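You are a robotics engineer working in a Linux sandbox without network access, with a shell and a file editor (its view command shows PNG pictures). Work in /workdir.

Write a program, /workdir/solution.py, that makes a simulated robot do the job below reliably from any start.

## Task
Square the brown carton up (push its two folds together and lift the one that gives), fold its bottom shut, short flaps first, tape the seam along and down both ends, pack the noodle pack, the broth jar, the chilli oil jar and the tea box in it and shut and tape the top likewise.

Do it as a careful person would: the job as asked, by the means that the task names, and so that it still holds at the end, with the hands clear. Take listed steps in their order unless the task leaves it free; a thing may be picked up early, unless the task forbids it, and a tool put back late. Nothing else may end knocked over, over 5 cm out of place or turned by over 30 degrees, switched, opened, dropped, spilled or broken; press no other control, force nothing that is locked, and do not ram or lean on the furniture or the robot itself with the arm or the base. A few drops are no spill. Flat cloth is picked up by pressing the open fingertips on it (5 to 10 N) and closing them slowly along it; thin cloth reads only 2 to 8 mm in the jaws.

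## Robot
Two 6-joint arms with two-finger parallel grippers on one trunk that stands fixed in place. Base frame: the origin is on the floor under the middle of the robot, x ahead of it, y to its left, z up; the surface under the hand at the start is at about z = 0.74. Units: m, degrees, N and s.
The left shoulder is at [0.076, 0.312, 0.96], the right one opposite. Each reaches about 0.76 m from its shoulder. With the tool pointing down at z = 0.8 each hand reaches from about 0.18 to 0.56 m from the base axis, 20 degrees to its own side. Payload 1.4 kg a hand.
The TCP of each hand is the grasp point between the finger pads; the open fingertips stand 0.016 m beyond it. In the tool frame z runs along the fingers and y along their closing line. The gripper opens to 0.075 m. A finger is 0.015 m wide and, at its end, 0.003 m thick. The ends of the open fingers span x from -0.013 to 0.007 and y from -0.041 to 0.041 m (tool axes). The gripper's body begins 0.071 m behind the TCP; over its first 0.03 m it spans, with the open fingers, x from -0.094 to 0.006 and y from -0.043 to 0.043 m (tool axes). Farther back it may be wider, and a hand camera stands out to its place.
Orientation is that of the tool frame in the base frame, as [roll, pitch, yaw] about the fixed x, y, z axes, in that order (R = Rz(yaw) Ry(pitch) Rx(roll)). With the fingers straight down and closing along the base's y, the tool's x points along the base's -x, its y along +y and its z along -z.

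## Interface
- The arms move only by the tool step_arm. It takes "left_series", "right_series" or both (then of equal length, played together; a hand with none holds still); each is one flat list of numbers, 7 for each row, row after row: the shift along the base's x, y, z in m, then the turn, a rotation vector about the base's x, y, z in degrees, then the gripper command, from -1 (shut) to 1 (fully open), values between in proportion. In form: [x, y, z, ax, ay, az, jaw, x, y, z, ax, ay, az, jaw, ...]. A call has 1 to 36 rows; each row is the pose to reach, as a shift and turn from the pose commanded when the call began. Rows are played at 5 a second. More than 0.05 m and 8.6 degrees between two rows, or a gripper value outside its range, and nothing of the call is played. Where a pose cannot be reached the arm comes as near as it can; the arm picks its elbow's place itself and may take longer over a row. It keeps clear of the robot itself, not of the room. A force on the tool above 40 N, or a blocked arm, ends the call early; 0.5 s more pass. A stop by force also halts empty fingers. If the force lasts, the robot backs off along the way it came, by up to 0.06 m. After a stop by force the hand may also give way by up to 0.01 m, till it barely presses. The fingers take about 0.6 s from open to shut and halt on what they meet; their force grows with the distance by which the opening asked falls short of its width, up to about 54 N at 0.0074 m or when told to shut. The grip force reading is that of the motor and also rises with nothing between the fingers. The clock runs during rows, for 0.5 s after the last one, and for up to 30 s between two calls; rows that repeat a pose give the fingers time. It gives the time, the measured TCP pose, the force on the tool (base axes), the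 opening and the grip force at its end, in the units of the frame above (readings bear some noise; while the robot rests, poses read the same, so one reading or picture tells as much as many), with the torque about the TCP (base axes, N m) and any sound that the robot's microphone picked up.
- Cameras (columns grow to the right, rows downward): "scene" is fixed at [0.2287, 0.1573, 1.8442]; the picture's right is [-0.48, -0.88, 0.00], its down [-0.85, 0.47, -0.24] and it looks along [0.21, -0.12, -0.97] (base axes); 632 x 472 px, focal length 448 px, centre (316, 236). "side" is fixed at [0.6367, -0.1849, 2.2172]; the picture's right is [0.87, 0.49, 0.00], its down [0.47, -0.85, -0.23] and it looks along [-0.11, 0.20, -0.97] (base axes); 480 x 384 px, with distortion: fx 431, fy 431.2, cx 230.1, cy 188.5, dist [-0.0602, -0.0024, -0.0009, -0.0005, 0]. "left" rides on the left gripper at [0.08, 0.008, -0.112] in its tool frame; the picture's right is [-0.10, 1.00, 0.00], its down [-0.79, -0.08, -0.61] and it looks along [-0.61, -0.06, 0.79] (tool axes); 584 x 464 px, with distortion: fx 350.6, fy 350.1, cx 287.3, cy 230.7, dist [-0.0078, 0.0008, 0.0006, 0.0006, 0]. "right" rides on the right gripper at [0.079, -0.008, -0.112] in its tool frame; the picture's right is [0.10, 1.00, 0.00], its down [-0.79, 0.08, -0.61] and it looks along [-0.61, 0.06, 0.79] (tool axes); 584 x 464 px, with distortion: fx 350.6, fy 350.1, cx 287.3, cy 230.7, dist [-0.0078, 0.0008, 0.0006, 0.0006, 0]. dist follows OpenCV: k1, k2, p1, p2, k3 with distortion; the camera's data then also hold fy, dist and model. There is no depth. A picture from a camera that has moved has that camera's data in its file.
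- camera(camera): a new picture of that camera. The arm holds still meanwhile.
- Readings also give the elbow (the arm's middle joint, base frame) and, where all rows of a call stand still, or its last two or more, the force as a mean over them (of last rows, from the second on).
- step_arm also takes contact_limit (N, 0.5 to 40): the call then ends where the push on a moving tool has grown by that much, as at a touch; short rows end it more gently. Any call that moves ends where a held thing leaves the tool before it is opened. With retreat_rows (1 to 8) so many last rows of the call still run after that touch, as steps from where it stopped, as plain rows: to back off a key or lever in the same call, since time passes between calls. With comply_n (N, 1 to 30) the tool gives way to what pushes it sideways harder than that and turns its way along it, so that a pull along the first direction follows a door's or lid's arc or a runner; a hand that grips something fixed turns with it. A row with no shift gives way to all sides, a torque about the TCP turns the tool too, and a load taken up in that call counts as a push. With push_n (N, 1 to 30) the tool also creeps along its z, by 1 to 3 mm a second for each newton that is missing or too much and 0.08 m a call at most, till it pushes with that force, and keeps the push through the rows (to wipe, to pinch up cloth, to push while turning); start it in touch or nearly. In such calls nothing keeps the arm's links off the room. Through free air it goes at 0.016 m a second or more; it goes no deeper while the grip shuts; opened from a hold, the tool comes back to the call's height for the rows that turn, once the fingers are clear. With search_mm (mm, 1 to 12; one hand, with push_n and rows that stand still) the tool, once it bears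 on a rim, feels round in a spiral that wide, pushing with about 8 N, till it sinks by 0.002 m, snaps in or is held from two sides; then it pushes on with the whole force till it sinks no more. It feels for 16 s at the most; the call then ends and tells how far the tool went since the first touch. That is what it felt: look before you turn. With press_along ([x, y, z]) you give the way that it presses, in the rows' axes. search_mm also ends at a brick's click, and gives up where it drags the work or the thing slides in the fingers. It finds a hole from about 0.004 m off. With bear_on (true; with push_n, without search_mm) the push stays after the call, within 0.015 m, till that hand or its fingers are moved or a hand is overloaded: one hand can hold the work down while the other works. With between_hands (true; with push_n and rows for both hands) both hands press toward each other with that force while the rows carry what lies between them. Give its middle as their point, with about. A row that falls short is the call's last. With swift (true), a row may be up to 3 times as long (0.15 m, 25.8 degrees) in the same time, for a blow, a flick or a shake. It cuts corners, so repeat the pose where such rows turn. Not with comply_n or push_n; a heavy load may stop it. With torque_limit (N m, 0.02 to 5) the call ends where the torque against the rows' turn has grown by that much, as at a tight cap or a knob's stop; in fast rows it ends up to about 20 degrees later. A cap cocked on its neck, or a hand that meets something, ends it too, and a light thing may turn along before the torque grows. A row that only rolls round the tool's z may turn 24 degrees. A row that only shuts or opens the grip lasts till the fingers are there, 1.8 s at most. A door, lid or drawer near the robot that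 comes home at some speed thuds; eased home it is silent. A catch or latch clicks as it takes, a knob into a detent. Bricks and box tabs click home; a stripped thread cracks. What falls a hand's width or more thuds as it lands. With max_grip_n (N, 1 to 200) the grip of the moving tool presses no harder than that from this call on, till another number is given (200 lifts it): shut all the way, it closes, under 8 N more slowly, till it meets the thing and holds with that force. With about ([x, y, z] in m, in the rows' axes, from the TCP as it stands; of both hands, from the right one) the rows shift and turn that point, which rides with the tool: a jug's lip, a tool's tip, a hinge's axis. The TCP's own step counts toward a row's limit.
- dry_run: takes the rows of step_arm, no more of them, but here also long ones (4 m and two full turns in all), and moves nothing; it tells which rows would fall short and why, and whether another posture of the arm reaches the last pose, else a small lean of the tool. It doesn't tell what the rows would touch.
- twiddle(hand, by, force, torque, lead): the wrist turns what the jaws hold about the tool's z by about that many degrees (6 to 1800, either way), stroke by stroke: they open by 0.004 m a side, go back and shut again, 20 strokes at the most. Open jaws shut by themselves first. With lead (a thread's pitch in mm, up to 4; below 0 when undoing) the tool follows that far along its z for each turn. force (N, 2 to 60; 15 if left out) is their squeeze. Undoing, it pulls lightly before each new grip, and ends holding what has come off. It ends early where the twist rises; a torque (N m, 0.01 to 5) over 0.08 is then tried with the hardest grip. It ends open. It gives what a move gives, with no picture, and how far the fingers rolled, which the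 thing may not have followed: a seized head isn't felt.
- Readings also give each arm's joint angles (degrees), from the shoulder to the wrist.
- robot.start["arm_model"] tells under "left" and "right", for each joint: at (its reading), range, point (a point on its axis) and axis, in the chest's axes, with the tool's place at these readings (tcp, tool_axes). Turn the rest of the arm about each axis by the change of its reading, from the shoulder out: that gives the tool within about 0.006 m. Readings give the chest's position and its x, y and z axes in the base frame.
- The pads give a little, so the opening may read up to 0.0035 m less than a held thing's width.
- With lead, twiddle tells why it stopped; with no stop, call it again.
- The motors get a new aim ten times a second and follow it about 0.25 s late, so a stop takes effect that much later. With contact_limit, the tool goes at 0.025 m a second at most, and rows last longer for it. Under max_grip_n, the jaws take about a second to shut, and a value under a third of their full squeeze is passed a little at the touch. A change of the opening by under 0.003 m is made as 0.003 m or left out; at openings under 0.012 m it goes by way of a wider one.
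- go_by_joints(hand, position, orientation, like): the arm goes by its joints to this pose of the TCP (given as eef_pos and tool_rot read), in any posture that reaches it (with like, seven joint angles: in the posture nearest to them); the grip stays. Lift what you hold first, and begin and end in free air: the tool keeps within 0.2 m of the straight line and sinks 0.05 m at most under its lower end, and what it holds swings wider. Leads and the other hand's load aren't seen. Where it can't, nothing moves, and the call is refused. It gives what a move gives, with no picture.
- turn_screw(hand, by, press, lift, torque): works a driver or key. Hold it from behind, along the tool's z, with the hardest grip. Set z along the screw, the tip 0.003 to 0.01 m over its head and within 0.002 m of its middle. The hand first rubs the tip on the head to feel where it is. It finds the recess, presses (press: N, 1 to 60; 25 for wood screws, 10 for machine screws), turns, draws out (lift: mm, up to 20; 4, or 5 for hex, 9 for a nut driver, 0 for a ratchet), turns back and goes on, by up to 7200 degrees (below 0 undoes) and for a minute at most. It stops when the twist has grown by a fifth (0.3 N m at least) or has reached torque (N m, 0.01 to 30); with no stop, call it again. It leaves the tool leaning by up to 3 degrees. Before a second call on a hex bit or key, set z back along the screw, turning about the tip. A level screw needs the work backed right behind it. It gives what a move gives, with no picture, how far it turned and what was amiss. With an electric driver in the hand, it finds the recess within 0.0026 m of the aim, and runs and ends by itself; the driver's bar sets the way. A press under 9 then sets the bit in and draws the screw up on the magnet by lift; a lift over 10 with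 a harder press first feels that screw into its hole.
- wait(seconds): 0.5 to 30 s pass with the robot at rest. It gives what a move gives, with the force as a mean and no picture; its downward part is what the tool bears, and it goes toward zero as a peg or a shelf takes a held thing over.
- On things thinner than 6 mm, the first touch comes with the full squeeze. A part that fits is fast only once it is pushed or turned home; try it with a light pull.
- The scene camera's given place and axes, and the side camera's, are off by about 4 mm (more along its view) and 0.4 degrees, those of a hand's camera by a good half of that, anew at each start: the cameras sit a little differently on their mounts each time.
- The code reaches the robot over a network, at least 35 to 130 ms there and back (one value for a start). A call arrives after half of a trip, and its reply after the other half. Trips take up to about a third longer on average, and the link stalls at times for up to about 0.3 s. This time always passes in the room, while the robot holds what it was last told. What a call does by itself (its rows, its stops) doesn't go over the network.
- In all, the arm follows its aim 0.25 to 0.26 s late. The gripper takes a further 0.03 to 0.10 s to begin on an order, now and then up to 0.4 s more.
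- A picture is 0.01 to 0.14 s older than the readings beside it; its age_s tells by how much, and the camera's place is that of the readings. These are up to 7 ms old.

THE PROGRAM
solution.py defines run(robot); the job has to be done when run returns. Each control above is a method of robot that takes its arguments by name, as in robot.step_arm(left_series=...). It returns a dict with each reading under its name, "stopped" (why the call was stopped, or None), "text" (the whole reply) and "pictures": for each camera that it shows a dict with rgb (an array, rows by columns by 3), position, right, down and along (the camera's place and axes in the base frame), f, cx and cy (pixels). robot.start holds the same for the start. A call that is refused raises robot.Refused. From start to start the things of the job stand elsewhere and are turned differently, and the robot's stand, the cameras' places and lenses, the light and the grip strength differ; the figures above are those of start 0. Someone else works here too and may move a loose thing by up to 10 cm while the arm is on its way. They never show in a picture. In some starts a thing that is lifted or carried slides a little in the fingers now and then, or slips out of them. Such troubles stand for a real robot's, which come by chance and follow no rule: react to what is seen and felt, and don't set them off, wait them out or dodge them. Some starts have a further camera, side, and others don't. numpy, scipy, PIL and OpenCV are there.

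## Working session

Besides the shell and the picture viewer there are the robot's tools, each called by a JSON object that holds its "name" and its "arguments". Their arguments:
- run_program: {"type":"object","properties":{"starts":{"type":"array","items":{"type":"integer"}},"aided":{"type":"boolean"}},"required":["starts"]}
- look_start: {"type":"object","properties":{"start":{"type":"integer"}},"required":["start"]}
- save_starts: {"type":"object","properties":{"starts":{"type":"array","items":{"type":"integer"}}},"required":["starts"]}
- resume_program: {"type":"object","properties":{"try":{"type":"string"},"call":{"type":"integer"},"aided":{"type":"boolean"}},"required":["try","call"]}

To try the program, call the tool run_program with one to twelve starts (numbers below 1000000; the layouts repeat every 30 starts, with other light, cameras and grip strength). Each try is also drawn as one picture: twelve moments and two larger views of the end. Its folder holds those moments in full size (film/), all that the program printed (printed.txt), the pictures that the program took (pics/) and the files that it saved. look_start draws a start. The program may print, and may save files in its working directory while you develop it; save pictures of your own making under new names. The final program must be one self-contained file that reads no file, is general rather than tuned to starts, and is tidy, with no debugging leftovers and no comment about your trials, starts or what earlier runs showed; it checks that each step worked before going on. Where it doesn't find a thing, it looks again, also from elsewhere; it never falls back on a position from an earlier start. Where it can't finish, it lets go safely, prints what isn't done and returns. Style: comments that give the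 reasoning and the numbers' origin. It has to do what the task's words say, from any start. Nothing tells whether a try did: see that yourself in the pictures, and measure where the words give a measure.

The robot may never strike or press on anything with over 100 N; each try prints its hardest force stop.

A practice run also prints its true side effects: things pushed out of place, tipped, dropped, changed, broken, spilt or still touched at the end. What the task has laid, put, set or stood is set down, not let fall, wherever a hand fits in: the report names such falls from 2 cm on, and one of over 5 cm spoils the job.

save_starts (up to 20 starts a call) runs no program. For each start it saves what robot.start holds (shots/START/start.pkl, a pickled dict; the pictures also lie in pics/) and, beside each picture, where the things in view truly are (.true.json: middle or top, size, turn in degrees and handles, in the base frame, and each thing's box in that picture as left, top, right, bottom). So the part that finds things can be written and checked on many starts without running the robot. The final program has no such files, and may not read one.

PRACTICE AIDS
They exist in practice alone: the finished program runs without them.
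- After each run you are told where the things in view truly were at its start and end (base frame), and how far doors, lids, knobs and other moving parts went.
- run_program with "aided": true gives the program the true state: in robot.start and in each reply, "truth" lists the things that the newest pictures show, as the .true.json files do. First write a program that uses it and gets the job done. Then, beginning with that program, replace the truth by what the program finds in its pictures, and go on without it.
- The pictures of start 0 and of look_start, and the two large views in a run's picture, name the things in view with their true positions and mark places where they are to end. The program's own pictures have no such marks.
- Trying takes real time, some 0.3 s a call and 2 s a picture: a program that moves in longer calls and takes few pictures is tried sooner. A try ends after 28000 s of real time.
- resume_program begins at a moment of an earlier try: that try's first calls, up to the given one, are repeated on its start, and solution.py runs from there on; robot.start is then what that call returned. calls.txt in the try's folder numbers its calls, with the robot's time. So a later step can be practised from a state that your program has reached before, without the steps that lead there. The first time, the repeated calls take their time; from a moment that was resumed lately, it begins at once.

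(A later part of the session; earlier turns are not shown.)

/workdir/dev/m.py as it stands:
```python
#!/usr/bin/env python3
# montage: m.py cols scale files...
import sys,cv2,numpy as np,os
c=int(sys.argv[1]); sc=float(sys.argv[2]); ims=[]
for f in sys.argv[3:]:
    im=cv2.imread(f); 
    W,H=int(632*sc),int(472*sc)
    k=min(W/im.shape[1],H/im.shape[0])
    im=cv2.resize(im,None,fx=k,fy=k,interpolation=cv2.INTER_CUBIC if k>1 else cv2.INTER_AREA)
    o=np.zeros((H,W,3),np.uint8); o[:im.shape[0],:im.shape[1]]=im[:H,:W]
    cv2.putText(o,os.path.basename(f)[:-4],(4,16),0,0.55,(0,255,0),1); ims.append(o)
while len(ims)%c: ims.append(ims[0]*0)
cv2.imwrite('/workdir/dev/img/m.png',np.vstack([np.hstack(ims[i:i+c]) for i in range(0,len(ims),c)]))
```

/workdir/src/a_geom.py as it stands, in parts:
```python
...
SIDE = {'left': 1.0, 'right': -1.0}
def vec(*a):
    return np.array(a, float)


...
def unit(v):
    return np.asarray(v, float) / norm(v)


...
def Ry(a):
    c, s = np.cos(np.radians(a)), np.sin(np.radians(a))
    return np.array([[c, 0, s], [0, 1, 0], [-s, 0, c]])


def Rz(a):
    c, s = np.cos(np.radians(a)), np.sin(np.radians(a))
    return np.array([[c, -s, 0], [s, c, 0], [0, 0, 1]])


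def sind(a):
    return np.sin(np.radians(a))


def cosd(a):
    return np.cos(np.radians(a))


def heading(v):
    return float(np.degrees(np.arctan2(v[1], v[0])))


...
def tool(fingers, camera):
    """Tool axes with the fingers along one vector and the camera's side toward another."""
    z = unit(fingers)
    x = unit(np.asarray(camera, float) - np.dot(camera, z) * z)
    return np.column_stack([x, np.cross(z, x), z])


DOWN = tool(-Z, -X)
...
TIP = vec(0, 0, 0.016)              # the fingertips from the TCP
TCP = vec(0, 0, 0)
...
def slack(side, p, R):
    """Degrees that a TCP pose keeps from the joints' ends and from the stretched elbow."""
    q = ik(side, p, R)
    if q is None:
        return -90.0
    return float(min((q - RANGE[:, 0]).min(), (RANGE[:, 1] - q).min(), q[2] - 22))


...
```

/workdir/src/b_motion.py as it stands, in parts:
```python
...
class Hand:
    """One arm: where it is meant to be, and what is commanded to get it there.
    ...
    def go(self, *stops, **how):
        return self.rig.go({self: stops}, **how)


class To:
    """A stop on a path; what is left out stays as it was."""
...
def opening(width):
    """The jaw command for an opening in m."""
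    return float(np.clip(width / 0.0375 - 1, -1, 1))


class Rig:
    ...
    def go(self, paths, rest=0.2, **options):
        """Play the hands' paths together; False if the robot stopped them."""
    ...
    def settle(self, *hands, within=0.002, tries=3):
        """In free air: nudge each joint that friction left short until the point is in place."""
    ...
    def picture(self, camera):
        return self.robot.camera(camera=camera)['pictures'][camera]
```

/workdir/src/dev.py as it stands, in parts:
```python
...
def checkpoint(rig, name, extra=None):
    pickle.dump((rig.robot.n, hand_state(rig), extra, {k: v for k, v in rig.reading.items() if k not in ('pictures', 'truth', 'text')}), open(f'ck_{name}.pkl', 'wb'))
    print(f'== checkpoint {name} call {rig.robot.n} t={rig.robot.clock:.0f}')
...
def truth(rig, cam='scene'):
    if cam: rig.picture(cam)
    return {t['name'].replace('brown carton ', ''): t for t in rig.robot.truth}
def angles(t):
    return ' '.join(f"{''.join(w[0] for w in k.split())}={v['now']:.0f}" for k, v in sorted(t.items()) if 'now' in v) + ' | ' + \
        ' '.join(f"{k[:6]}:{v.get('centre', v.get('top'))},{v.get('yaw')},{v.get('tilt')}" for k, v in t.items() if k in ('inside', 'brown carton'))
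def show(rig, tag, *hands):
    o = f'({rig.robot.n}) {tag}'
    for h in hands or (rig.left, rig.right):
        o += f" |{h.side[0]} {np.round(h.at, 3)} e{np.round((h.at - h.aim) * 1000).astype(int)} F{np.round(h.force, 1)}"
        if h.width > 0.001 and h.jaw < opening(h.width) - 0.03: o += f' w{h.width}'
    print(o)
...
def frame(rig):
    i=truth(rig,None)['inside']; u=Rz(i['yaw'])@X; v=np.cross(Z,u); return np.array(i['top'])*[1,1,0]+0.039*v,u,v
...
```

View /workdir/dev/img/m.png

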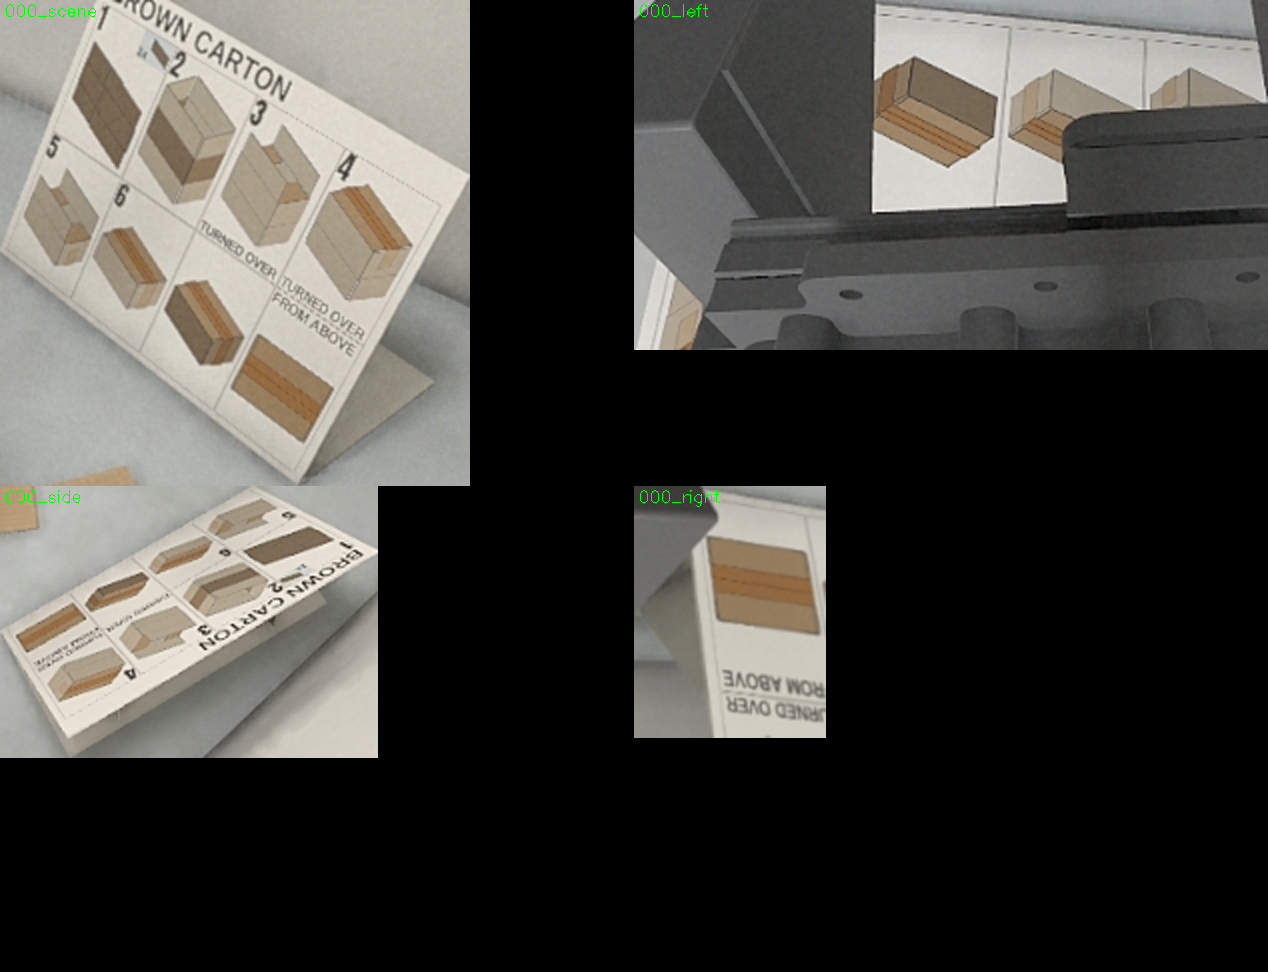

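```bash
cd /workdir
cat > dev/reach_roll.py <<'EOF'
exec(open('/workdir/src/a_geom.py').read())
def pose(side,c,tau,rho,cam,yaw=0):
    s=SIDE[side]; A=Rz(yaw); inward=-s*Y; dn=Ry(rho)@-Z; f=sind(tau)*inward+cosd(tau)*dn
    R=A@tool(f,cam*-dn); return c-A@inward*.113-R@TIP,R
for cam in (1,-1):
  for tau in (30,40,50,60,70):
    best=[]
    for r0 in range(-100,-30,10):
      for x0 in np.arange(.34,.5,.03):
        for x1 in np.arange(.3,.5,.03):
            s=min(slack('left',*pose('left',vec(x0+(x1-x0)*k,0,z),tau,r0+90*k,cam)) for k,z in ((0,.812),(0,.88),(.5,.89),(1,.88),(1,.82)))
            best.append((round(s),r0,round(x0,2),round(x1,2)))
    best.sort(reverse=True); print(cam,tau,best[:3],[b for b in best if b[2]==b[3]==.43][:1])
EOF
python3 dev/reach_roll.py | sed 's/np.float64//g'
```

```text
1 30 [(16, -60, (0.49), (0.33)), (16, -60, (0.49), (0.3)), (16, -60, (0.46), (0.33))] []
1 40 [(20, -60, (0.49), (0.33)), (20, -60, (0.49), (0.3)), (20, -60, (0.46), (0.33))] []
1 50 [(23, -60, (0.49), (0.36)), (23, -60, (0.49), (0.33)), (23, -60, (0.49), (0.3))] []
1 60 [(26, -50, (0.49), (0.3)), (26, -60, (0.49), (0.36)), (26, -60, (0.49), (0.33))] []
1 70 [(18, -40, (0.49), (0.33)), (18, -40, (0.49), (0.3)), (18, -40, (0.46), (0.33))] []
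-1 30 [(16, -60, (0.49), (0.3)), (16, -60, (0.46), (0.3)), (16, -60, (0.43), (0.3))] []
-1 40 [(22, -60, (0.49), (0.3)), (17, -60, (0.49), (0.33)), (16, -60, (0.46), (0.33))] []
-1 50 [(20, -60, (0.49), (0.33)), (20, -60, (0.49), (0.3)), (18, -60, (0.49), (0.36))] []
-1 60 [(21, -50, (0.49), (0.3)), (21, -50, (0.46), (0.3)), (21, -50, (0.43), (0.3))] []
-1 70 [(16, -60, (0.49), (0.42)), (16, -60, (0.49), (0.39)), (16, -60, (0.49), (0.36))] []
```

```bash
cd /workdir && cat > src/r1.py <<'EOF'
def clasp(h,rho,yaw=0,tau=55):
    dn=Ry(rho)@-Z
    return Rz(yaw)@tool(-sind(tau)*SIDE[h.side]*Y+cosd(tau)*dn,-dn)
def roll(rig,c0,c1,yaw=0,F=5):
    H=(rig.left,rig.right); A=Rz(yaw); out={h:SIDE[h.side]*Y for h in H}
    rig.go({h:[To(c0+A@out[h]*.17+.1*Z,clasp(h,-60,yaw),jaw=opening(.06),by_joints=True),To(c0+A@out[h]*.135)] for h in H}); rig.settle(*H)
    rig.go({h:[To(c0+A@out[h]*.113,speed=.03),To(push=-F*A@out[h])] for h in H},rest=.6); show(rig,'clasp'); truth(rig)
    for k,z in ((0,.89),(.5,.895),(1,.88)):
        c=c0+(c1-c0)*k; c[2]=z
        rig.go({h:[To(c+out[h]*.113,clasp(h,-60+90*k),push=-F*out[h],speed=.08,spin=20)] for h in H}); show(rig,f'k{k}'); print(angles(truth(rig,None)))
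    rig.go({h:[To(c1+out[h]*.113,speed=.04)] for h in H},rest=.4); show(rig,'down'); print(angles(truth(rig)))
    rig.go({h:[To(push=0*Z),To(c1+out[h]*.15,speed=.04),To(c1+out[h]*.2+.08*Z)] for h in H})
def main(rig, extra):
    truth(rig); c,u,v=frame(rig); print(c,u)
    roll(rig,c+.812*Z,vec(.37,0,.852))
    print(angles(truth(rig))); rig.picture('side'); rig.picture('left')
    for k,t in truth(rig,None).items():
        if 'flap' in k or 'carton' in k or 'wall' in k: print(k,t.get('centre'),t.get('pivot'),t.get('axis'))
    checkpoint(rig,'stood')
EOF
./mk r1.py 014 rel; python3 dev/stub.py | tail -3
```

```text
resume 014_start0 56
    raise Stuck(f'the {self.side} arm does not reach {np.round(p, 3)}')
<run_path>.Stuck: the left arm does not reach [0.37  0.2   0.932]
```

```bash
cd /workdir && sed -i 's/To(c1+out\[h\]\*.2+.08\*Z)/To(c1+out[h]*.2+.05*Z,clasp(h,0))/' src/r1.py && ./mk r1.py 014 rel; python3 dev/stub.py | tail -2
```

```text
resume 014_start0 56
front top flap [0.549, 0.038, 0.742] [0.513, 0.038, 0.742] [0.0, -1.0, 0.0]
== checkpoint stood call 72 t=137
```

{"name": "resume_program", "arguments": {"try": "runs/014_start0", "call": 56, "aided": true}}

```text
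start 0: the program ran to its end; ended at 137 s after 1 calls; force stops 0; side effects: none; picture: runs/018_start0/film.png
truly, at the start (base frame, m): brown carton middle [0.494, 0.032, 0.742], turned -79.0 degrees; noodle pack middle [0.526, 0.315, 0.761], turned 98.0 degrees; brown carton inside top [0.455, 0.024, 0.813], turned -79.0 degrees; broth jar middle [0.611, -0.252, 0.773], turned -84.0 degrees; chilli oil jar middle [0.682, -0.185, 0.769], turned -12.0 degrees; tea box middle [0.739, 0.296, 0.77], turned -172.0 degrees; red tape gun middle [0.588, -0.437, 0.769], turned -8.0 degrees; brown carton right bottom flap middle [0.453, -0.16, 0.744], turned to -0.0 degrees (shut 90.0, open 0.0); brown carton back bottom flap middle [0.441, -0.121, 0.751], turned to 0.0 degrees (shut 90.0, open 0.0)
truly, at the end (base frame, m): brown carton middle [0.467, 0.038, 0.742], turned -90.0 degrees; noodle pack middle [0.526, 0.315, 0.761], turned 98.0 degrees; broth jar middle [0.611, -0.252, 0.773], turned -84.0 degrees; chilli oil jar middle [0.682, -0.185, 0.769], turned -12.0 degrees; tea box middle [0.739, 0.296, 0.77], turned -172.0 degrees; brown carton left bottom flap middle [0.39, 0.142, 0.813], turned to 1.3 degrees (shut 90.0, open 0.0); brown carton left wall middle [0.467, 0.143, 0.813], turned to 83.8 degrees (shut 90.0, open 0.0); brown carton right wall middle [0.468, -0.081, 0.813], turned to 83.8 degrees (shut 90.0, open 0.0); brown carton right bottom flap middle [0.39, -0.081, 0.813], turned to -0.1 degrees (shut 90.0, open 0.0); brown carton right top flap middle [0.545, -0.081, 0.813], turned to -0.1 degrees (shut 90.0, open 0.0); brown carton front bottom flap middle [0.386, 0.038, 0.742], turned to 0.6 degrees (shut 90.0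, open 0.0); brown carton left top flap middle [0.544, 0.143, 0.813], turned to 0.0 degrees (shut 90.0, open 0.0); brown carton back wall middle [0.467, 0.023, 0.885], turned to 96.2 degrees (shut 90.0, open 0.0); brown carton front top flap middle [0.549, 0.038, 0.742], turned to 0.1 degrees (shut 90.0, open 0.0); brown carton back bottom flap middle [0.386, 0.023, 0.885], turned to -0.8 degrees (shut 90.0, open 0.0); brown carton back top flap middle [0.549, 0.023, 0.885], turned to 0.1 degrees (shut 90.0, open 0.0)
truly, parts that move: brown carton right bottom flap turns from 90 (shut) to 0 (open) degrees: -0 at the start, -0.1 to -0 on the way, -0.1 at the end; brown carton back bottom flap turns from 90 (shut) to 0 (open) degrees: 0 at the start, -0.8 to 0.1 on the way, -0.8 at the end; brown carton left wall turns from 90 (shut) to 0 (open) degrees: 96 at the start, 45.3 to 135 on the way, 83.8 at the end; brown carton right wall turns from 90 (shut) to 0 (open) degrees: 96 at the start, 45.3 to 135 on the way, 83.8 at the end; brown carton left bottom flap turns from 90 (shut) to 0 (open) degrees: 0 at the start, 0 to 3.5 on the way, 1.3 at the end; brown carton left top flap turns from 90 (shut) to 0 (open) degrees: 0 at the start, 0 to 0 on the way, 0 at the end; brown carton right top flap turns from 90 (shut) to 0 (open) degrees: -0.1 at the start, -0.1 to -0.1 on the way, -0.1 at the end; brown carton back wall turns from 90 (shut) to 0 (open) degrees: 84 at the start, 45 to 134.7 on the way, 96.2 at the end
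  File "solution.py", line 407, in run
    try: main(rig, extra)
         ~~~~^^^^^^^^^^^^
  File "solution.py", line 438, in main
    truth(rig); c,u,v=frame(rig); print(c,u)
                      ~~~~~^^^^^
  File "solution.py", line 416, in frame
    i=truth(rig,None)['inside']; u=Rz(i['yaw'])@X; v=np.cross(Z,u); return np.array(i['top'])*[1,1,0]+0.039*v,u,v
      ~~~~~~~~~~~~~~~^^^^^^^^^^
KeyError: 'inside'
```

```bash
cd /workdir && sed -i 's/truth(rig); c,u,v=frame(rig); print(c,u)/c=vec(.467,.031,0)/' src/r1.py && ./mk r1.py 014 rel; python3 dev/stub.py | tail -1
```

```text
resume 014_start0 56
== checkpoint stood call 71 t=137
```

{"name": "resume_program", "arguments": {"try": "runs/014_start0", "call": 56, "aided": true}}

```text
start 0: the program ran to its end; ended at 160 s after 15 calls; force stops 0; side effects: none; picture: runs/019_start0/film.png
truly, at the start (base frame, m): brown carton middle [0.494, 0.032, 0.742], turned -79.0 degrees; noodle pack middle [0.526, 0.315, 0.761], turned 98.0 degrees; brown carton inside top [0.455, 0.024, 0.813], turned -79.0 degrees; broth jar middle [0.611, -0.252, 0.773], turned -84.0 degrees; chilli oil jar middle [0.682, -0.185, 0.769], turned -12.0 degrees; tea box middle [0.739, 0.296, 0.77], turned -172.0 degrees; red tape gun middle [0.588, -0.437, 0.769], turned -8.0 degrees; brown carton right bottom flap middle [0.453, -0.16, 0.744], turned to -0.0 degrees (shut 90.0, open 0.0); brown carton back bottom flap middle [0.441, -0.121, 0.751], turned to 0.0 degrees (shut 90.0, open 0.0)
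truly, at the end (base frame, m): brown carton middle [0.449, 0.089, 0.742], turned -93.0 degrees; noodle pack middle [0.526, 0.315, 0.761], turned 98.0 degrees; brown carton inside top [0.41, 0.091, 0.813], turned -93.0 degrees; broth jar middle [0.611, -0.252, 0.773], turned -84.0 degrees; chilli oil jar middle [0.682, -0.185, 0.769], turned -12.0 degrees; tea box middle [0.739, 0.296, 0.77], turned -172.0 degrees; brown carton left bottom flap middle [0.376, 0.165, 0.802], turned to 1.3 degrees (shut 90.0, open 0.0); brown carton left wall middle [0.454, 0.161, 0.803], turned to 56.1 degrees (shut 90.0, open 0.0); brown carton right bottom flap middle [0.363, -0.056, 0.801], turned to 1.4 degrees (shut 90.0, open 0.0); brown carton left top flap middle [0.531, 0.156, 0.803], turned to 0.0 degrees (shut 90.0, open 0.0); brown carton back bottom flap middle [0.363, 0.016, 0.862], turned to 0.0 degrees (shut 90.0, open 0.0); brown carton right wall middle [0.44, -0.062, 0.801], turned to 56.1 degrees (shut 90.0, open 0.0); brown carton front bottom flap middle [0.368, 0.094, 0.742], turned to 0.5 degrees (shut 90.0, open 0.0); brown carton back wall middle [0.445, 0.011, 0.862], turned to 123.9 degrees (shut 90.0, open 0.0); brown carton right top flap middle [0.518, -0.066, 0.801], turned to -0.1 degrees (shut 90.0, open 0.0); brown carton back top flap middle [0.526, 0.006, 0.862], turned to 0.1 degrees (shut 90.0, open 0.0)
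truly, parts that move: brown carton right bottom flap turns from 90 (shut) to 0 (open) degrees: -0 at the start, -0.1 to 1.6 on the way, 1.4 at the end; brown carton back bottom flap turns from 90 (shut) to 0 (open) degrees: 0 at the start, -0.8 to 0 on the way, 0 at the end; brown carton left bottom flap turns from 90 (shut) to 0 (open) degrees: 1.3 at the start, 1.3 to 1.3 on the way, 1.3 at the end; brown carton left wall turns from 90 (shut) to 0 (open) degrees: 83.8 at the start, 42.4 to 87.6 on the way, 56.1 at the end; brown carton right wall turns from 90 (shut) to 0 (open) degrees: 83.8 at the start, 42.4 to 87.6 on the way, 56.1 at the end; brown carton right top flap turns from 90 (shut) to 0 (open) degrees: -0.1 at the start, -0.1 to -0.1 on the way, -0.1 at the end; brown carton front bottom flap turns from 90 (shut) to 0 (open) degrees: 0.6 at the start, 0.5 to 0.6 on the way, 0.5 at the end; brown carton left top flap turns from 90 (shut) to 0 (open) degrees: 0 at the start, 0 to 0 on the way, 0 at the end
(61) clasp |l [0.463 0.143 0.81 ] e[-4 -1 -2] F[ 2.6 -5.6  0.1] |r [ 0.471 -0.085  0.811] e[ 4 -3 -1] F[-1.3  5.4  0.5]
(63) k0 |l [0.464 0.14  0.888] e[-3 -4 -2] F[ 0.9 -3.4  1.1] |r [ 0.467 -0.08   0.893] e[0 2 3] F[ 0.9  4.3 -0.7]
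bbf=-1 btf=0 bw=107 fbf=1 lbf=1 ltf=0 lw=73 rbf=-0 rtf=-0 rw=73 | brown :[0.465, 0.031, 0.77],-89.0,15 inside:[0.426, 0.049, 0.839],-89.0,None
(64) k0.5 |l [0.414 0.12  0.9  ] e[-4 -8  5] F[ 0.8 -1.4 -0.5] |r [ 0.414 -0.089  0.897] e[-4  8  2] F[0.7 1.1 0.3]
bbf=-0 btf=0 bw=112 fbf=1 ftf=0 lbf=1 ltf=0 lw=68 rbf=2 rtf=-0 rw=68 | brown :[0.454, 0.05, 0.761],-87.0,10
(65) k1 |l [0.371 0.106 0.884] e[ 1 -7  4] F[-1.1 -0.2  0.7] |r [ 0.373 -0.103  0.889] e[ 3 10  9] F[-0.8 -0.8 -0.2]
bbf=0 btf=0 bw=120 fbf=0 ftf=0 lbf=1 ltf=0 lw=60 rbf=1 rtf=-0 rw=60 | brown :[0.45, 0.059, 0.742],-94.0,0
(66) down |l [0.368 0.106 0.857] e[-2 -7  5] F[ 1.5 -1.9 -0.9] |r [ 0.37  -0.104  0.863] e[ 0  9 11] F[ 2.3  2.2 -2.6]
bbf=0 btf=0 bw=138 fbf=0 lbf=1 ltf=0 lw=42 rbf=1 rtf=-0 rw=42 | brown :[0.452, 0.089, 0.742],-95.0,0 inside:[0.412, 0.092, 0.813],-95.0,None
bbf=0 btf=0 bw=124 fbf=0 lbf=1 ltf=0 lw=56 rbf=1 rtf=-0 rw=56 | brown :[0.449, 0.089, 0.742],-93.0,0 inside:[0.41, 0.091, 0.813],-93.0,None
brown carton [0.449, 0.089, 0.742] None None
left bottom flap [0.376, 0.165, 0.802] [0.412, 0.164, 0.803] [-0.03, -0.56, 0.83]
left wall [0.454, 0.161, 0.803] [0.451, 0.121, 0.86] [-1.0, 0.06, 0.0]
right bottom flap [0.363, -0.056, 0.801] [0.399, -0.059, 0.801] [0.03, 0.56, -0.83]
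left top flap [0.531, 0.156, 0.803] [0.495, 0.159, 0.803] [0.03, 0.56, -0.83]
back bottom flap [0.363, 0.016, 0.862] [0.399, 0.014, 0.862] [-0.06, -1.0, 0.0]
right wall [0.44, -0.062, 0.801] [0.443, -0.021, 0.743] [-1.0, 0.06, 0.0]
front bottom flap [0.368, 0.094, 0.742] [0.404, 0.091, 0.742] [0.06, 1.0, 0.0]
back wall [0.445, 0.011, 0.862] [0.438, -0.099, 0.86] [-1.0, 0.06, 0.0]
right top flap [0.518, -0.066, 0.801] [0.482, -0.064, 0.801] [-0.03, -0.56, 0.83]
back top flap [0.526, 0.006, 0.862] [0.49, 0.008, 0.862] [0.06, 1.0, 0.0]
== checkpoint stood call 71 t=160
```

```bash
cd /workdir
cat >> src/dev.py <<'EOF'
KNOWN={}
def T_(rig,cam=None):
    KNOWN.update(truth(rig,cam)); return KNOWN
def st(rig,tag='',cam=None):
    t=truth(rig,cam); KNOWN.update(t)
    o=' '.join(f"{''.join(w[0] for w in k.split())}={v['now']:.0f}" for k,v in sorted(t.items()) if 'now' in v and (abs(v['now'])>2.5) and k not in('back wall',))
    w=[v for k,v in t.items() if k in('left wall','right wall')]
    ax=np.array(w[0]['axis']) if w else None
    P={k[0]:np.array(v['pivot']) for k,v in t.items() if k.endswith('bottom flap') or k.endswith('top flap') and False}
    print(f"   {tag} {o} | up {ax} "+' '.join(f'{k}{np.round(p,3)}' for k,p in sorted(P.items())))
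EOF
cat > src/r2.py <<'EOF'
def pinch(pitch,eta=35):
    f=Ry(-pitch)@-Z
    return tool(cosd(eta)*f+sind(eta)*Y,-Y)
def main(rig, extra):
    L,R=rig.left,rig.right
    t=T_(rig,'scene'); hg=np.array(t['back bottom flap']['pivot'])
    p=hg+vec(-.05,-.02,.015); R.point=TCP
    L.go(To(vec(.3,.35,.95),Ry(-20)@DOWN,by_joints=True,jaw=-1))
    Rp=pinch(65)
    R.go(To(vec(.33,-.25,.97),Ry(-20)@DOWN,by_joints=True,jaw=1),To(p-.06*Rp[:,2],Rp,by_joints=True)); rig.settle(R); R.go(To(p,speed=.05)); rig.settle(R); show(rig,'at',R)
    R.go(To(jaw=-1),rest=1.2,max_grip_n=20); show(rig,'pinched',R); st(rig,'','scene')
    for pitch,x,z in ((45,.39,.96),(20,.41,.985),(0,.43,.975),(-3,.43,.95)):
        R.go(To(vec(x,-.07,z),pinch(pitch),speed=.08)); show(rig,f'p{pitch}',R); st(rig)
    R.go(To(vec(.43,-.07,.945),pinch(-3),push=-2*Z,speed=.03),rest=.6); show(rig,'down',R); st(rig,'','scene')
    checkpoint(rig,'stood')
EOF
./mk r2.py 019 stood; python3 dev/stub.py | tail -3
```

```text
resume 019_start0 71
(89) down |r [ 0.426 -0.073  0.923] e[ -4  -3 -22] F[7.3 4.7 2.4]
    lw=56 rw=56 | up [-1.    0.06  0.  ] b[0.399 0.014 0.862] f[0.404 0.091 0.742] l[0.412 0.164 0.803] r[ 0.399 -0.059  0.801]
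== checkpoint stood call 90 t=160
```

{"name": "resume_program", "arguments": {"try": "runs/019_start0", "call": 71, "aided": true}}

```text
start 0: the program ran to its end; ended at 195 s after 17 calls; force stops 0; side effects: kit carton back bottom is still touched; picture: runs/020_start0/film.png
truly, at the start (base frame, m): brown carton middle [0.494, 0.032, 0.742], turned -79.0 degrees; noodle pack middle [0.526, 0.315, 0.761], turned 98.0 degrees; brown carton inside top [0.455, 0.024, 0.813], turned -79.0 degrees; broth jar middle [0.611, -0.252, 0.773], turned -84.0 degrees; chilli oil jar middle [0.682, -0.185, 0.769], turned -12.0 degrees; tea box middle [0.739, 0.296, 0.77], turned -172.0 degrees; red tape gun middle [0.588, -0.437, 0.769], turned -8.0 degrees; brown carton right bottom flap middle [0.453, -0.16, 0.744], turned to -0.0 degrees (shut 90.0, open 0.0); brown carton back bottom flap middle [0.441, -0.121, 0.751], turned to 0.0 degrees (shut 90.0, open 0.0)
truly, at the end (base frame, m): brown carton middle [0.289, 0.045, 0.861], turned -91.0 degrees; noodle pack middle [0.526, 0.315, 0.761], turned 98.0 degrees; brown carton inside top [0.362, 0.043, 0.898], turned -91.0 degrees; broth jar middle [0.611, -0.252, 0.773], turned -84.0 degrees; chilli oil jar middle [0.682, -0.185, 0.769], turned -12.0 degrees; tea box middle [0.739, 0.296, 0.77], turned -172.0 degrees; brown carton back bottom flap middle [0.428, -0.007, 0.938], turned to -3.0 degrees (shut 90.0, open 0.0); brown carton right bottom flap middle [0.355, -0.093, 0.936], turned to 0.1 degrees (shut 90.0, open 0.0); brown carton back wall middle [0.423, -0.007, 0.856], turned to 110.4 degrees (shut 90.0, open 0.0); brown carton right wall middle [0.353, -0.093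, 0.859], turned to 69.6 degrees (shut 90.0, open 0.0); brown carton front bottom flap middle [0.292, 0.045, 0.942], turned to 0.6 degrees (shut 90.0, open 0.0); brown carton back top flap middle [0.42, -0.007, 0.775], turned to 0.1 degrees (shut 90.0, open 0.0); brown carton right top flap middle [0.35, -0.092, 0.781], turned to 0.6 degrees (shut 90.0, open 0.0); brown carton left bottom flap middle [0.362, 0.13, 0.936], turned to 1.3 degrees (shut 90.0, open 0.0); brown carton left wall middle [0.359, 0.131, 0.859], turned to 69.6 degrees (shut 90.0, open 0.0); brown carton front top flap middle [0.287, 0.045, 0.78], turned to 1.4 degrees (shut 90.0, open 0.0)
truly, parts that move: brown carton right bottom flap turns from 90 (shut) to 0 (open) degrees: -0 at the start, -0.1 to 1.6 on the way, 0.1 at the end; brown carton back bottom flap turns from 90 (shut) to 0 (open) degrees: 0 at the start, -14.4 to 1.2 on the way, -3 at the end; brown carton left bottom flap turns from 90 (shut) to 0 (open) degrees: 1.3 at the start, 1.3 to 1.3 on the way, 1.3 at the end; brown carton left wall turns from 90 (shut) to 0 (open) degrees: 83.8 at the start, 42.4 to 87.6 on the way, 69.6 at the end; brown carton right wall turns from 90 (shut) to 0 (open) degrees: 83.8 at the start, 42.4 to 87.6 on the way, 69.6 at the end; brown carton right top flap turns from 90 (shut) to 0 (open) degrees: -0.1 at the start, -0.1 to 0.6 on the way, 0.6 at the end; brown carton front bottom flap turns from 90 (shut) to 0 (open) degrees: 0.6 at the start, 0.5 to 0.6 on the way, 0.6 at the end; brown carton left top flap turns from 90 (shut) to 0 (open) degrees: 0 at the start, 0 to 0 on the way, 0 at the end
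(80) at |r [ 0.35  -0.006  0.877] e[1 0 0] F[-1.5 -1.   1.1]
(81) pinched |r [ 0.359 -0.005  0.896] e[10  1 19] F[-2.6 -0.9 -1.2] w0.0031
    bbf=-14 ftf=4 lw=51 rw=51 | up [-0.97  0.19  0.13] b[0.416 0.043 0.87 ] f[0.418 0.131 0.758] l[0.442 0.196 0.815] r[ 0.399 -0.023  0.813]
(83) p45 |r [ 0.398 -0.065  0.975] e[ 7  5 15] F[-0.   0.1 -1.3] w0.0031
    bbf=-7 ftf=4 lw=50 rw=50 | up [-0.79  0.15  0.6 ] b[ 0.439 -0.014  0.931] f[0.387 0.082 0.839] l[0.434 0.143 0.879] r[ 0.398 -0.077  0.886]
(84) p20 |r [ 0.426 -0.063  1.002] e[16  7 17] F[-1.8 -0.9 -1.5] w0.0032
    bbf=-7 ftf=4 lw=48 rw=48 | up [-0.5   0.14  0.86] b[ 0.449 -0.011  0.949] f[0.369 0.089 0.886] l[0.427 0.148 0.906] r[ 0.395 -0.072  0.922]
(85) p0 |r [ 0.434 -0.067  0.978] e[4 3 3] F[-0.  -0.  -0.3] w0.003
    lw=59 rw=59 | up [0.01 0.12 0.99] b[ 0.431 -0.014  0.921] f[0.311 0.064 0.913] l[0.377 0.135 0.901] r[ 0.365 -0.086  0.927]
(86) p-3 |r [ 0.432 -0.064  0.961] e[ 2  6 11] F[ 0.5  0.2 -2.9] w0.003
    lw=68 rw=68 | up [0.04 0.07 1.  ] b[ 0.426 -0.008  0.909] f[0.294 0.047 0.91 ] l[0.362 0.13  0.898] r[ 0.357 -0.093  0.913]
(87) down |r [ 0.43  -0.066  0.95 ] e[0 4 5] F[ 1.3  1.2 -3.5] w0.003
    bbf=-3 lw=70 rw=70 | up [0.04 0.   1.  ] b[ 0.424 -0.007  0.902] f[0.291 0.045 0.907] l[0.361 0.131 0.901] r[ 0.354 -0.093  0.901]
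== checkpoint stood call 88 t=195
```

```bash
cd /workdir && cat > src/r3.py <<'EOF'
def main(rig, extra):
    L,R=rig.left,rig.right
    T_(rig,'scene'); L.point=TIP
    RL=tool(-cosd(25)*Z-sind(25)*Y,-X)
    L.go(To(vec(.315,.2,.95),RL),To(vec(.315,.19,.885))); rig.settle(L)
    for y in (.13,.10,.09,.17):
        L.go(To(vec(.315,y,.885),speed=.04),rest=.6); show(rig,f'wall y{y}',L); st(rig)
    L.go(To(vec(.32,.17,.945),speed=.06))
    for y,z in ((.13,.945),(.10,.945),(.07,.935),(.06,.915),(.06,.897)):
        L.go(To(vec(.325,y,z),speed=.04),rest=.6); show(rig,f'flap {y} {z}',L); st(rig)
    rig.picture('left'); rig.picture('scene')
    checkpoint(rig,'one')
    for z in (.98,.88,.98,.865,.98):
        L.go(To(vec(.335,.075,z),speed=.04),rest=.8); show(rig,f'z {z}',L); st(rig)
    rig.picture('left'); rig.picture('scene')
    checkpoint(rig,'free')
EOF
./mk r3.py 020 stood; python3 dev/stub.py | tail -1
```

```text
resume 020_start0 88
== checkpoint free call 112 t=195
```

{"name": "resume_program", "arguments": {"try": "runs/020_start0", "call": 88, "aided": true}}

```text
start 0: the program ran to its end; ended at 243 s after 23 calls; force stops 0; side effects: kit carton left bottom is still touched; kit carton back bottom is still touched; picture: runs/021_start0/film.png
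truly, at the start (base frame, m): brown carton middle [0.494, 0.032, 0.742], turned -79.0 degrees; noodle pack middle [0.526, 0.315, 0.761], turned 98.0 degrees; brown carton inside top [0.455, 0.024, 0.813], turned -79.0 degrees; broth jar middle [0.611, -0.252, 0.773], turned -84.0 degrees; chilli oil jar middle [0.682, -0.185, 0.769], turned -12.0 degrees; tea box middle [0.739, 0.296, 0.77], turned -172.0 degrees; red tape gun middle [0.588, -0.437, 0.769], turned -8.0 degrees; brown carton right bottom flap middle [0.453, -0.16, 0.744], turned to -0.0 degrees (shut 90.0, open 0.0); brown carton back bottom flap middle [0.441, -0.121, 0.751], turned to 0.0 degrees (shut 90.0, open 0.0)
truly, at the end (base frame, m): brown carton middle [0.287, -0.034, 0.865], turned -92.0 degrees; noodle pack middle [0.526, 0.315, 0.761], turned 98.0 degrees; brown carton inside top [0.361, -0.036, 0.9], turned -92.0 degrees; broth jar middle [0.611, -0.252, 0.773], turned -84.0 degrees; chilli oil jar middle [0.682, -0.185, 0.769], turned -12.0 degrees; tea box middle [0.739, 0.296, 0.77], turned -172.0 degrees; brown carton left bottom flap middle [0.366, 0.089, 0.938], turned to 3.6 degrees (shut 90.0, open 0.0); brown carton back bottom flap middle [0.434, -0.008, 0.937], turned to -0.8 degrees (shut 90.0, open 0.0); brown carton right bottom flap middle [0.36, -0.133, 0.938], turned to 0.1 degrees (shut 90.0, open 0.0); brown carton back wall middle [0.428, -0.008, 0.856], turned to 77.5 degrees (shut 90.0, open 0.0); brown carton left wall middle [0.361, 0.091, 0.861], turned to 102.5 degrees (shut 90.0, open 0.0); brown carton right wall middle [0.355, -0.133, 0.861], turned to 102.5 degrees (shut 90.0, open 0.0); brown carton front bottom flap middle [0.293, -0.034, 0.946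], turned to 0.6 degrees (shut 90.0, open 0.0); brown carton back top flap middle [0.422, -0.007, 0.775], turned to 1.9 degrees (shut 90.0, open 0.0); brown carton right top flap middle [0.35, -0.132, 0.783], turned to 0.6 degrees (shut 90.0, open 0.0); brown carton left top flap middle [0.356, 0.092, 0.783], turned to -1.5 degrees (shut 90.0, open 0.0)
truly, parts that move: brown carton right bottom flap turns from 90 (shut) to 0 (open) degrees: -0 at the start, -0 to 1.4 on the way, 0.1 at the end; brown carton back bottom flap turns from 90 (shut) to 0 (open) degrees: 0 at the start, -14.4 to 1.2 on the way, -0.8 at the end; brown carton left bottom flap turns from 90 (shut) to 0 (open) degrees: 1.3 at the start, 1.3 to 15.2 on the way, 3.6 at the end; brown carton left wall turns from 90 (shut) to 0 (open) degrees: 56.1 at the start, 48.2 to 116.2 on the way, 102.5 at the end; brown carton left top flap turns from 90 (shut) to 0 (open) degrees: 0 at the start, -1.5 to 0 on the way, -1.5 at the end; brown carton right wall turns from 90 (shut) to 0 (open) degrees: 56.1 at the start, 48.2 to 116.2 on the way, 102.5 at the end; brown carton front bottom flap turns from 90 (shut) to 0 (open) degrees: 0.5 at the start, 0.5 to 0.6 on the way, 0.6 at the end; brown carton back wall turns from 90 (shut) to 0 (open) degrees: 123.9 at the start, 63.8 to 131.8 on the way, 77.5 at the end
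  1.  ] b[ 0.425 -0.007  0.902] f[ 0.282 -0.023  0.907] l[0.356 0.097 0.901] r[ 0.351 -0.127  0.901]
(96) wall y0.17 |l [0.313 0.17  0.884] e[-2  0 -1] F[0.1 0.7 0.9]
    bbf=-3 lw=87 rw=87 | up [0.04 0.   1.  ] b[ 0.425 -0.007  0.902] f[0.282 0.003 0.908] l[0.356 0.11  0.901] r[ 0.35  -0.114  0.901]
(98) flap 0.13 0.945 |l [0.323 0.132 0.943] e[-2  2 -2] F[ 1.3 -1.9  0.1]
    bbf=-3 lw=87 rw=87 | up [0.04 0.   1.  ] b[ 0.425 -0.007  0.902] f[0.282 0.003 0.908] l[0.356 0.11  0.901] r[ 0.35  -0.114  0.901]
(99) flap 0.1 0.945 |l [0.322 0.102 0.943] e[-3  2 -2] F[ 1.4 -1.7 -0.3]
    bbf=-3 lw=91 rw=91 | up [0.04 0.   1.  ] b[ 0.425 -0.007  0.902] f[ 0.281 -0.006  0.908] l[0.356 0.105 0.901] r[ 0.35  -0.118  0.901]
(100) flap 0.07 0.935 |l [0.324 0.074 0.935] e[-1  4  0] F[ 0.1 -1.4 -0.8]
    bbf=-3 lbf=4 lw=107 rw=107 | up [0.04 0.   1.  ] b[ 0.425 -0.007  0.902] f[ 0.286 -0.044  0.907] l[0.358 0.086 0.901] r[ 0.353 -0.137  0.901]
(101) flap 0.06 0.915 |l [0.326 0.065 0.919] e[1 5 4] F[ 0.2 -3.5 -2.9]
    bbf=-3 lbf=10 lw=112 rw=112 | up [0.04 0.   1.  ] b[ 0.425 -0.007  0.902] f[ 0.291 -0.057  0.907] l[0.36  0.08  0.901] r[ 0.356 -0.143  0.9  ]
(102) flap 0.06 0.897 |l [0.33  0.059 0.909] e[ 5 -1 12] F[-0.1 -2.  -5.9]
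    bbf=-4 btf=6 lbf=14 lw=116 rw=116 | up [0.01 0.   1.  ] b[ 0.428 -0.007  0.902] f[ 0.297 -0.066  0.903] l[0.364 0.075 0.899] r[ 0.36  -0.148  0.899]
== checkpoint one call 104 t=222
(105) z 0.98 |l [0.333 0.077 0.974] e[-2  2 -6] F[1.2 0.1 1.8]
    lw=106 rw=106 | up [0.05 0.   1.  ] b[ 0.428 -0.007  0.902] f[ 0.289 -0.043  0.909] l[0.361 0.087 0.901] r[ 0.356 -0.137  0.901]
(106) z 0.88 |l [0.342 0.069 0.902] e[ 7 -6 22] F[ 0.3 -3.2 -9.6]
    bbf=-3 btf=7 lbf=13 lw=113 rw=113 | up [0.03 0.   1.  ] b[ 0.433 -0.008  0.901] f[ 0.299 -0.059  0.905] l[0.368 0.079 0.899] r[ 0.363 -0.145  0.899]
(107) z 0.98 |l [0.336 0.078 0.978] e[ 1  3 -2] F[-1.9 -0.7  1. ]
    lw=104 rw=104 | up [0.06 0.   1.  ] b[ 0.431 -0.008  0.902] f[ 0.291 -0.038  0.91 ] l[0.364 0.089 0.902] r[ 0.358 -0.134  0.902]
(108) z 0.865 |l [0.34  0.066 0.898] e[ 5 -9 33] F[  1.2  -5.  -14.7]
    bbf=-4 btf=10 lbf=15 lw=114 rw=114 | up [0.01 0.   1.  ] b[ 0.432 -0.008  0.901] f[ 0.299 -0.062  0.902] l[0.368 0.077 0.898] r[ 0.363 -0.147  0.898]
(109) z 0.98 |l [0.335 0.08  0.978] e[ 0  5 -2] F[-1.1 -2.4  0.9]
    lbf=4 lw=102 rw=102 | up [0.06 0.   1.  ] b[ 0.431 -0.008  0.902] f[ 0.29  -0.034  0.91 ] l[0.363 0.091 0.902] r[ 0.358 -0.133  0.902]
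== checkpoint free call 111 t=242
```

```bash
cd /workdir && head -8 runs/021_start0/printed.txt | cut -c1-170; cat runs/014_start0/printed.txt | cut -c1-200;  cat runs/013_start0/printed.txt | cut -c1-150; python3 dev/m.py 2 1 runs/021_start0/c010{3,4}*.jpg
```

```text
(93) wall y0.13 |l [0.315 0.132 0.884] e[ 0  2 -1] F[-0.6 -0.7  0.5]
    bbf=-3 lw=78 rw=78 | up [0.04 0.   1.  ] b[ 0.425 -0.007  0.902] f[0.285 0.027 0.907] l[0.358 0.122 0.901] r[ 0.352 -0.102  0.901]
(94) wall y0.1 |l [0.313 0.103 0.883] e[-2  3 -2] F[ 0.5 -1.5  0. ]
    bbf=-3 lw=91 rw=91 | up [0.04 0.   1.  ] b[ 0.425 -0.007  0.902] f[ 0.281 -0.006  0.907] l[0.356 0.105 0.901] r[ 0.35  -0.118  0.901]
(95) wall y0.09 |l [0.314 0.093 0.883] e[-1  3 -2] F[ 0.2 -1.2  0.3]
    bbf=-3 lbf=3 lw=98 rw=98 | up [0.04 0.   1.  ] b[ 0.425 -0.007  0.902] f[ 0.282 -0.023  0.907] l[0.356 0.097 0.901] r[ 0.351 -0.127  0.901]
(96) wall y0.17 |l [0.313 0.17  0.884] e[-2  0 -1] F[0.1 0.7 0.9]
    bbf=-3 lw=87 rw=87 | up [0.04 0.   1.  ] b[ 0.425 -0.007  0.902] f[0.282 0.003 0.908] l[0.356 0.11  0.901] r[ 0.35  -0.114  0.901]
  back -> 45.3
(47) forth 95 96.6 |r [ 0.432 -0.035  0.883] e[-1  4  5] F[ 1.   0.6 -1. ]
  back -> 48.1
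(50) forth 115 116.7 |r [0.43  0.006 0.872] e[0 1 6] F[-0.6  0.9 -1.2]
  back -> 49.4
(52) forth 125 135.0 |r [0.428 0.018 0.853] e[-2 -8 -1] F[ 0.2  4.1 -1.1]
  back -> 51.1
(54) forth 135 135.0 |r [0.43  0.027 0.853] e[  2 -17  14] F[ 2.9 12.1 -8. ]
  back -> 83.8
bbf=-1 bw=96 fbf=1 ftf=0 lbf=1 ltf=0 lw=84 rbf=-0 rtf=-0 rw=84 | brown :[0.467, 0.038, 0.742],-90.0,0 inside:[0.428, 0.038, 0.813],-90.0,None
== checkpoint rel call 56 t=137
(40) a20 |l [0.412 0.164 0.746] e[-2  0 -1] F[ 1.1 -6.  -2.3] |r [ 0.449 -0.183  0.795] e[ 5 -1  5] F[-1.8  6.5 -0.7]
bbf=0 btf=0 bw=170 fbf=0 ftf=0 lbf=0 ltf=0 lw=10 rbf=-0 rw=10 | brown :[0.43, 0.057, 0.751],-84.0,5 inside:[0.39, 0.059, 0.822],-84.0,None
(41) a40 |l [0.414 0.167 0.745] e[ 1  3 -1] F[ 1.1 -3.5 -3.9] |r [ 0.449 -0.174  0.829] e[  7 -16  -2] F[ 0.2  9.2 -1.5]
bbf=0 btf=0 bw=170 fbf=0 ftf=0 lbf=0 ltf=0 lw=10 rbf=-0 rw=10 | brown :[0.43, 0.061, 0.761],-84.0,10 inside:[0.389, 0.069, 0.832],-84.0,None
(42) a60 |l [0.415 0.168 0.745] e[ 1  3 -1] F[ 1.4 -3.8 -4.4] |r [ 0.44  -0.123  0.861] e[ 0 -2  0] F[ 0.5  3.6 -1.3]
bbf=0 btf=0 bw=123 fbf=0 ftf=0 lbf=0 ltf=0 lw=57 rbf=-0 rw=57 | brown :[0.432, 0.059, 0.742],-87.0,0 inside:[0.392, 0.057, 0.814],-87.0,None
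(43) a80 |l [0.415 0.168 0.745] e[ 1  3 -1] F[ 1.4 -3.8 -4.4] |r [ 0.434 -0.072  0.882] e[-2  3  5] F[ 1.2  2.9 -1.8]
bbf=0 btf=0 bw=100 fbf=0 ftf=0 lbf=0 ltf=0 lw=80 rbf=-0 rw=80 | brown :[0.437, 0.058, 0.743],-90.0,0 inside:[0.398, 0.057, 0.815],-90.0,None
(44) a95 |l [0.415 0.168 0.745] e[ 1  3 -1] F[ 1.4 -3.8 -4.4] |r [ 0.428 -0.033  0.886] e[-6  6  7] F[ 2.9  3.5 -2.6]
bbf=0 btf=0 bw=84 fbf=0 ftf=0 lbf=0 ltf=0 lw=96 rbf=-0 rw=96 | brown :[0.44, 0.058, 0.744],-88.0,1 inside:[0.402, 0.057, 0.816],-88.0,None
== checkpoint up call 44 t=68
(48) rel |l [0.41  0.238 0.756] e[0 1 0] F[-0.1  0.  -0.6] |r [ 0.432 -0.102  0.894] e[ 0  1 -2] F[-0.5 -0.9  0.9]
bbf=0 btf=0 bw=140 fbf=0 lbf=0 ltf=0 lw=40 rbf=-0 rtf=-0 rw=40 | brown :[0.439, 0.087, 0.742],-89.0,0 inside:[0.399, 0.086, 0.813],-89.0,None
bbf=0 btf=0 bw=140 fbf=0 lbf=0 ltf=0 lw=40 rbf=-0 rtf=-0 rw=40 | brown :[0.439, 0.087, 0.742],-89.0,0 inside:[0.399, 0.086, 0.813],-89.0,None
== checkpoint rel call 50 t=92
```

View /workdir/dev/img/m.png

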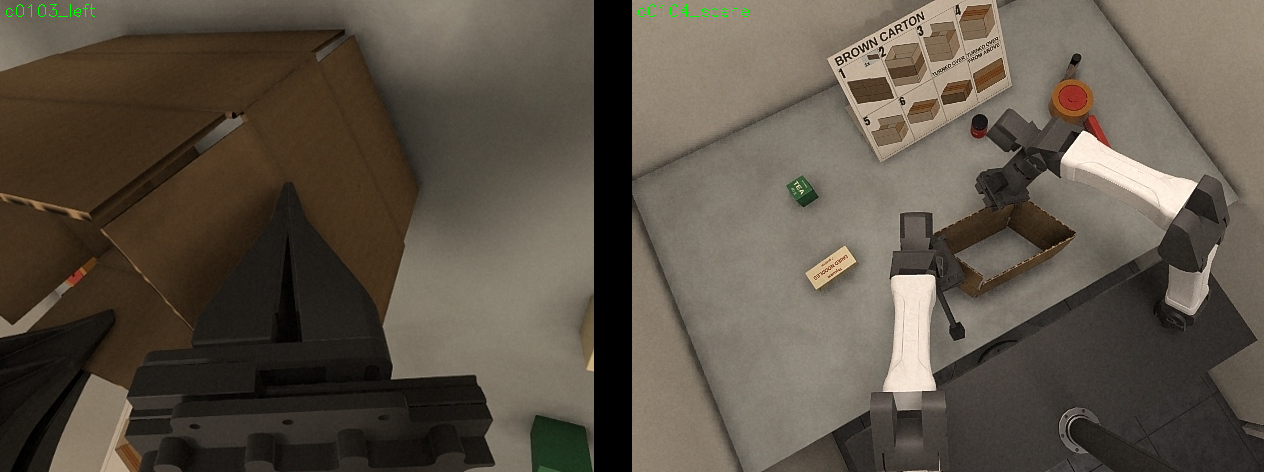

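```bash
cd /workdir
cat > src/r4.py <<'EOF'
def folder(h,yaw=0,lam=25):
    s=SIDE[h.side]; return Rz(yaw)@tool(-cosd(lam)*Z-s*sind(lam)*Y,s*Y)
def main(rig, extra):
    L,R=rig.left,rig.right; H=(L,R)
    T_(rig,'scene'); L.point=TIP
    L.go(To(vec(.315,.2,.95),folder(L),by_joints=True),To(vec(.315,.19,.885)),To(vec(.315,.088,.885),speed=.05),To(vec(.315,.16,.885),speed=.05)); st(rig,'sq')
    R.go(To(push=0*Z),To(jaw=opening(.04),time=.8),To(R.aim-.06*R.R[:,2],speed=.06)); st(rig,'free','scene'); R.point=TIP
    t=KNOWN; pl,pr=np.array(t['left bottom flap']['pivot']),np.array(t['right bottom flap']['pivot']); C=(pl+pr)/2; a=unit((pl-pr)*[1,1,0]); yaw=heading(a)-90; print(C,yaw)
    arc=lambda h,th,r=.047:C+SIDE[h.side]*a*(.112-r*sind(th)+.005*cosd(th))+Z*(r*cosd(th)+.005*sind(th))
    nrm=lambda h,th:-SIDE[h.side]*a*cosd(th)-Z*sind(th)
    rig.go({h:[To(arc(h,0)+SIDE[h.side]*a*.04+.04*Z,folder(h,yaw),jaw=opening(.04)),To(arc(h,0)+SIDE[h.side]*a*.015)] for h in H}); rig.settle(*H)
    checkpoint(rig,'ready',(C,a,yaw))
    for th in (0,30,60,90,112,135):
        rig.go({h:[To(arc(h,th),push=1.5*nrm(h,th),speed=.04)] for h in H},rest=.4); show(rig,f'th{th}'); st(rig)
    rig.picture('left'); rig.picture('scene')
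    rig.go({h:[To(arc(h,th),push=0*Z,speed=.05) for th in (112,90,60)]+[To(arc(h,60)+.08*Z+SIDE[h.side]*a*.1)] for h in H},rest=1); st(rig,'rel','scene')
    checkpoint(rig,'short',(C,a,yaw))
EOF
./mk r4.py 020 stood; python3 dev/stub.py | tail -1
```

```text
resume 020_start0 88
== checkpoint short call 106 t=195
```

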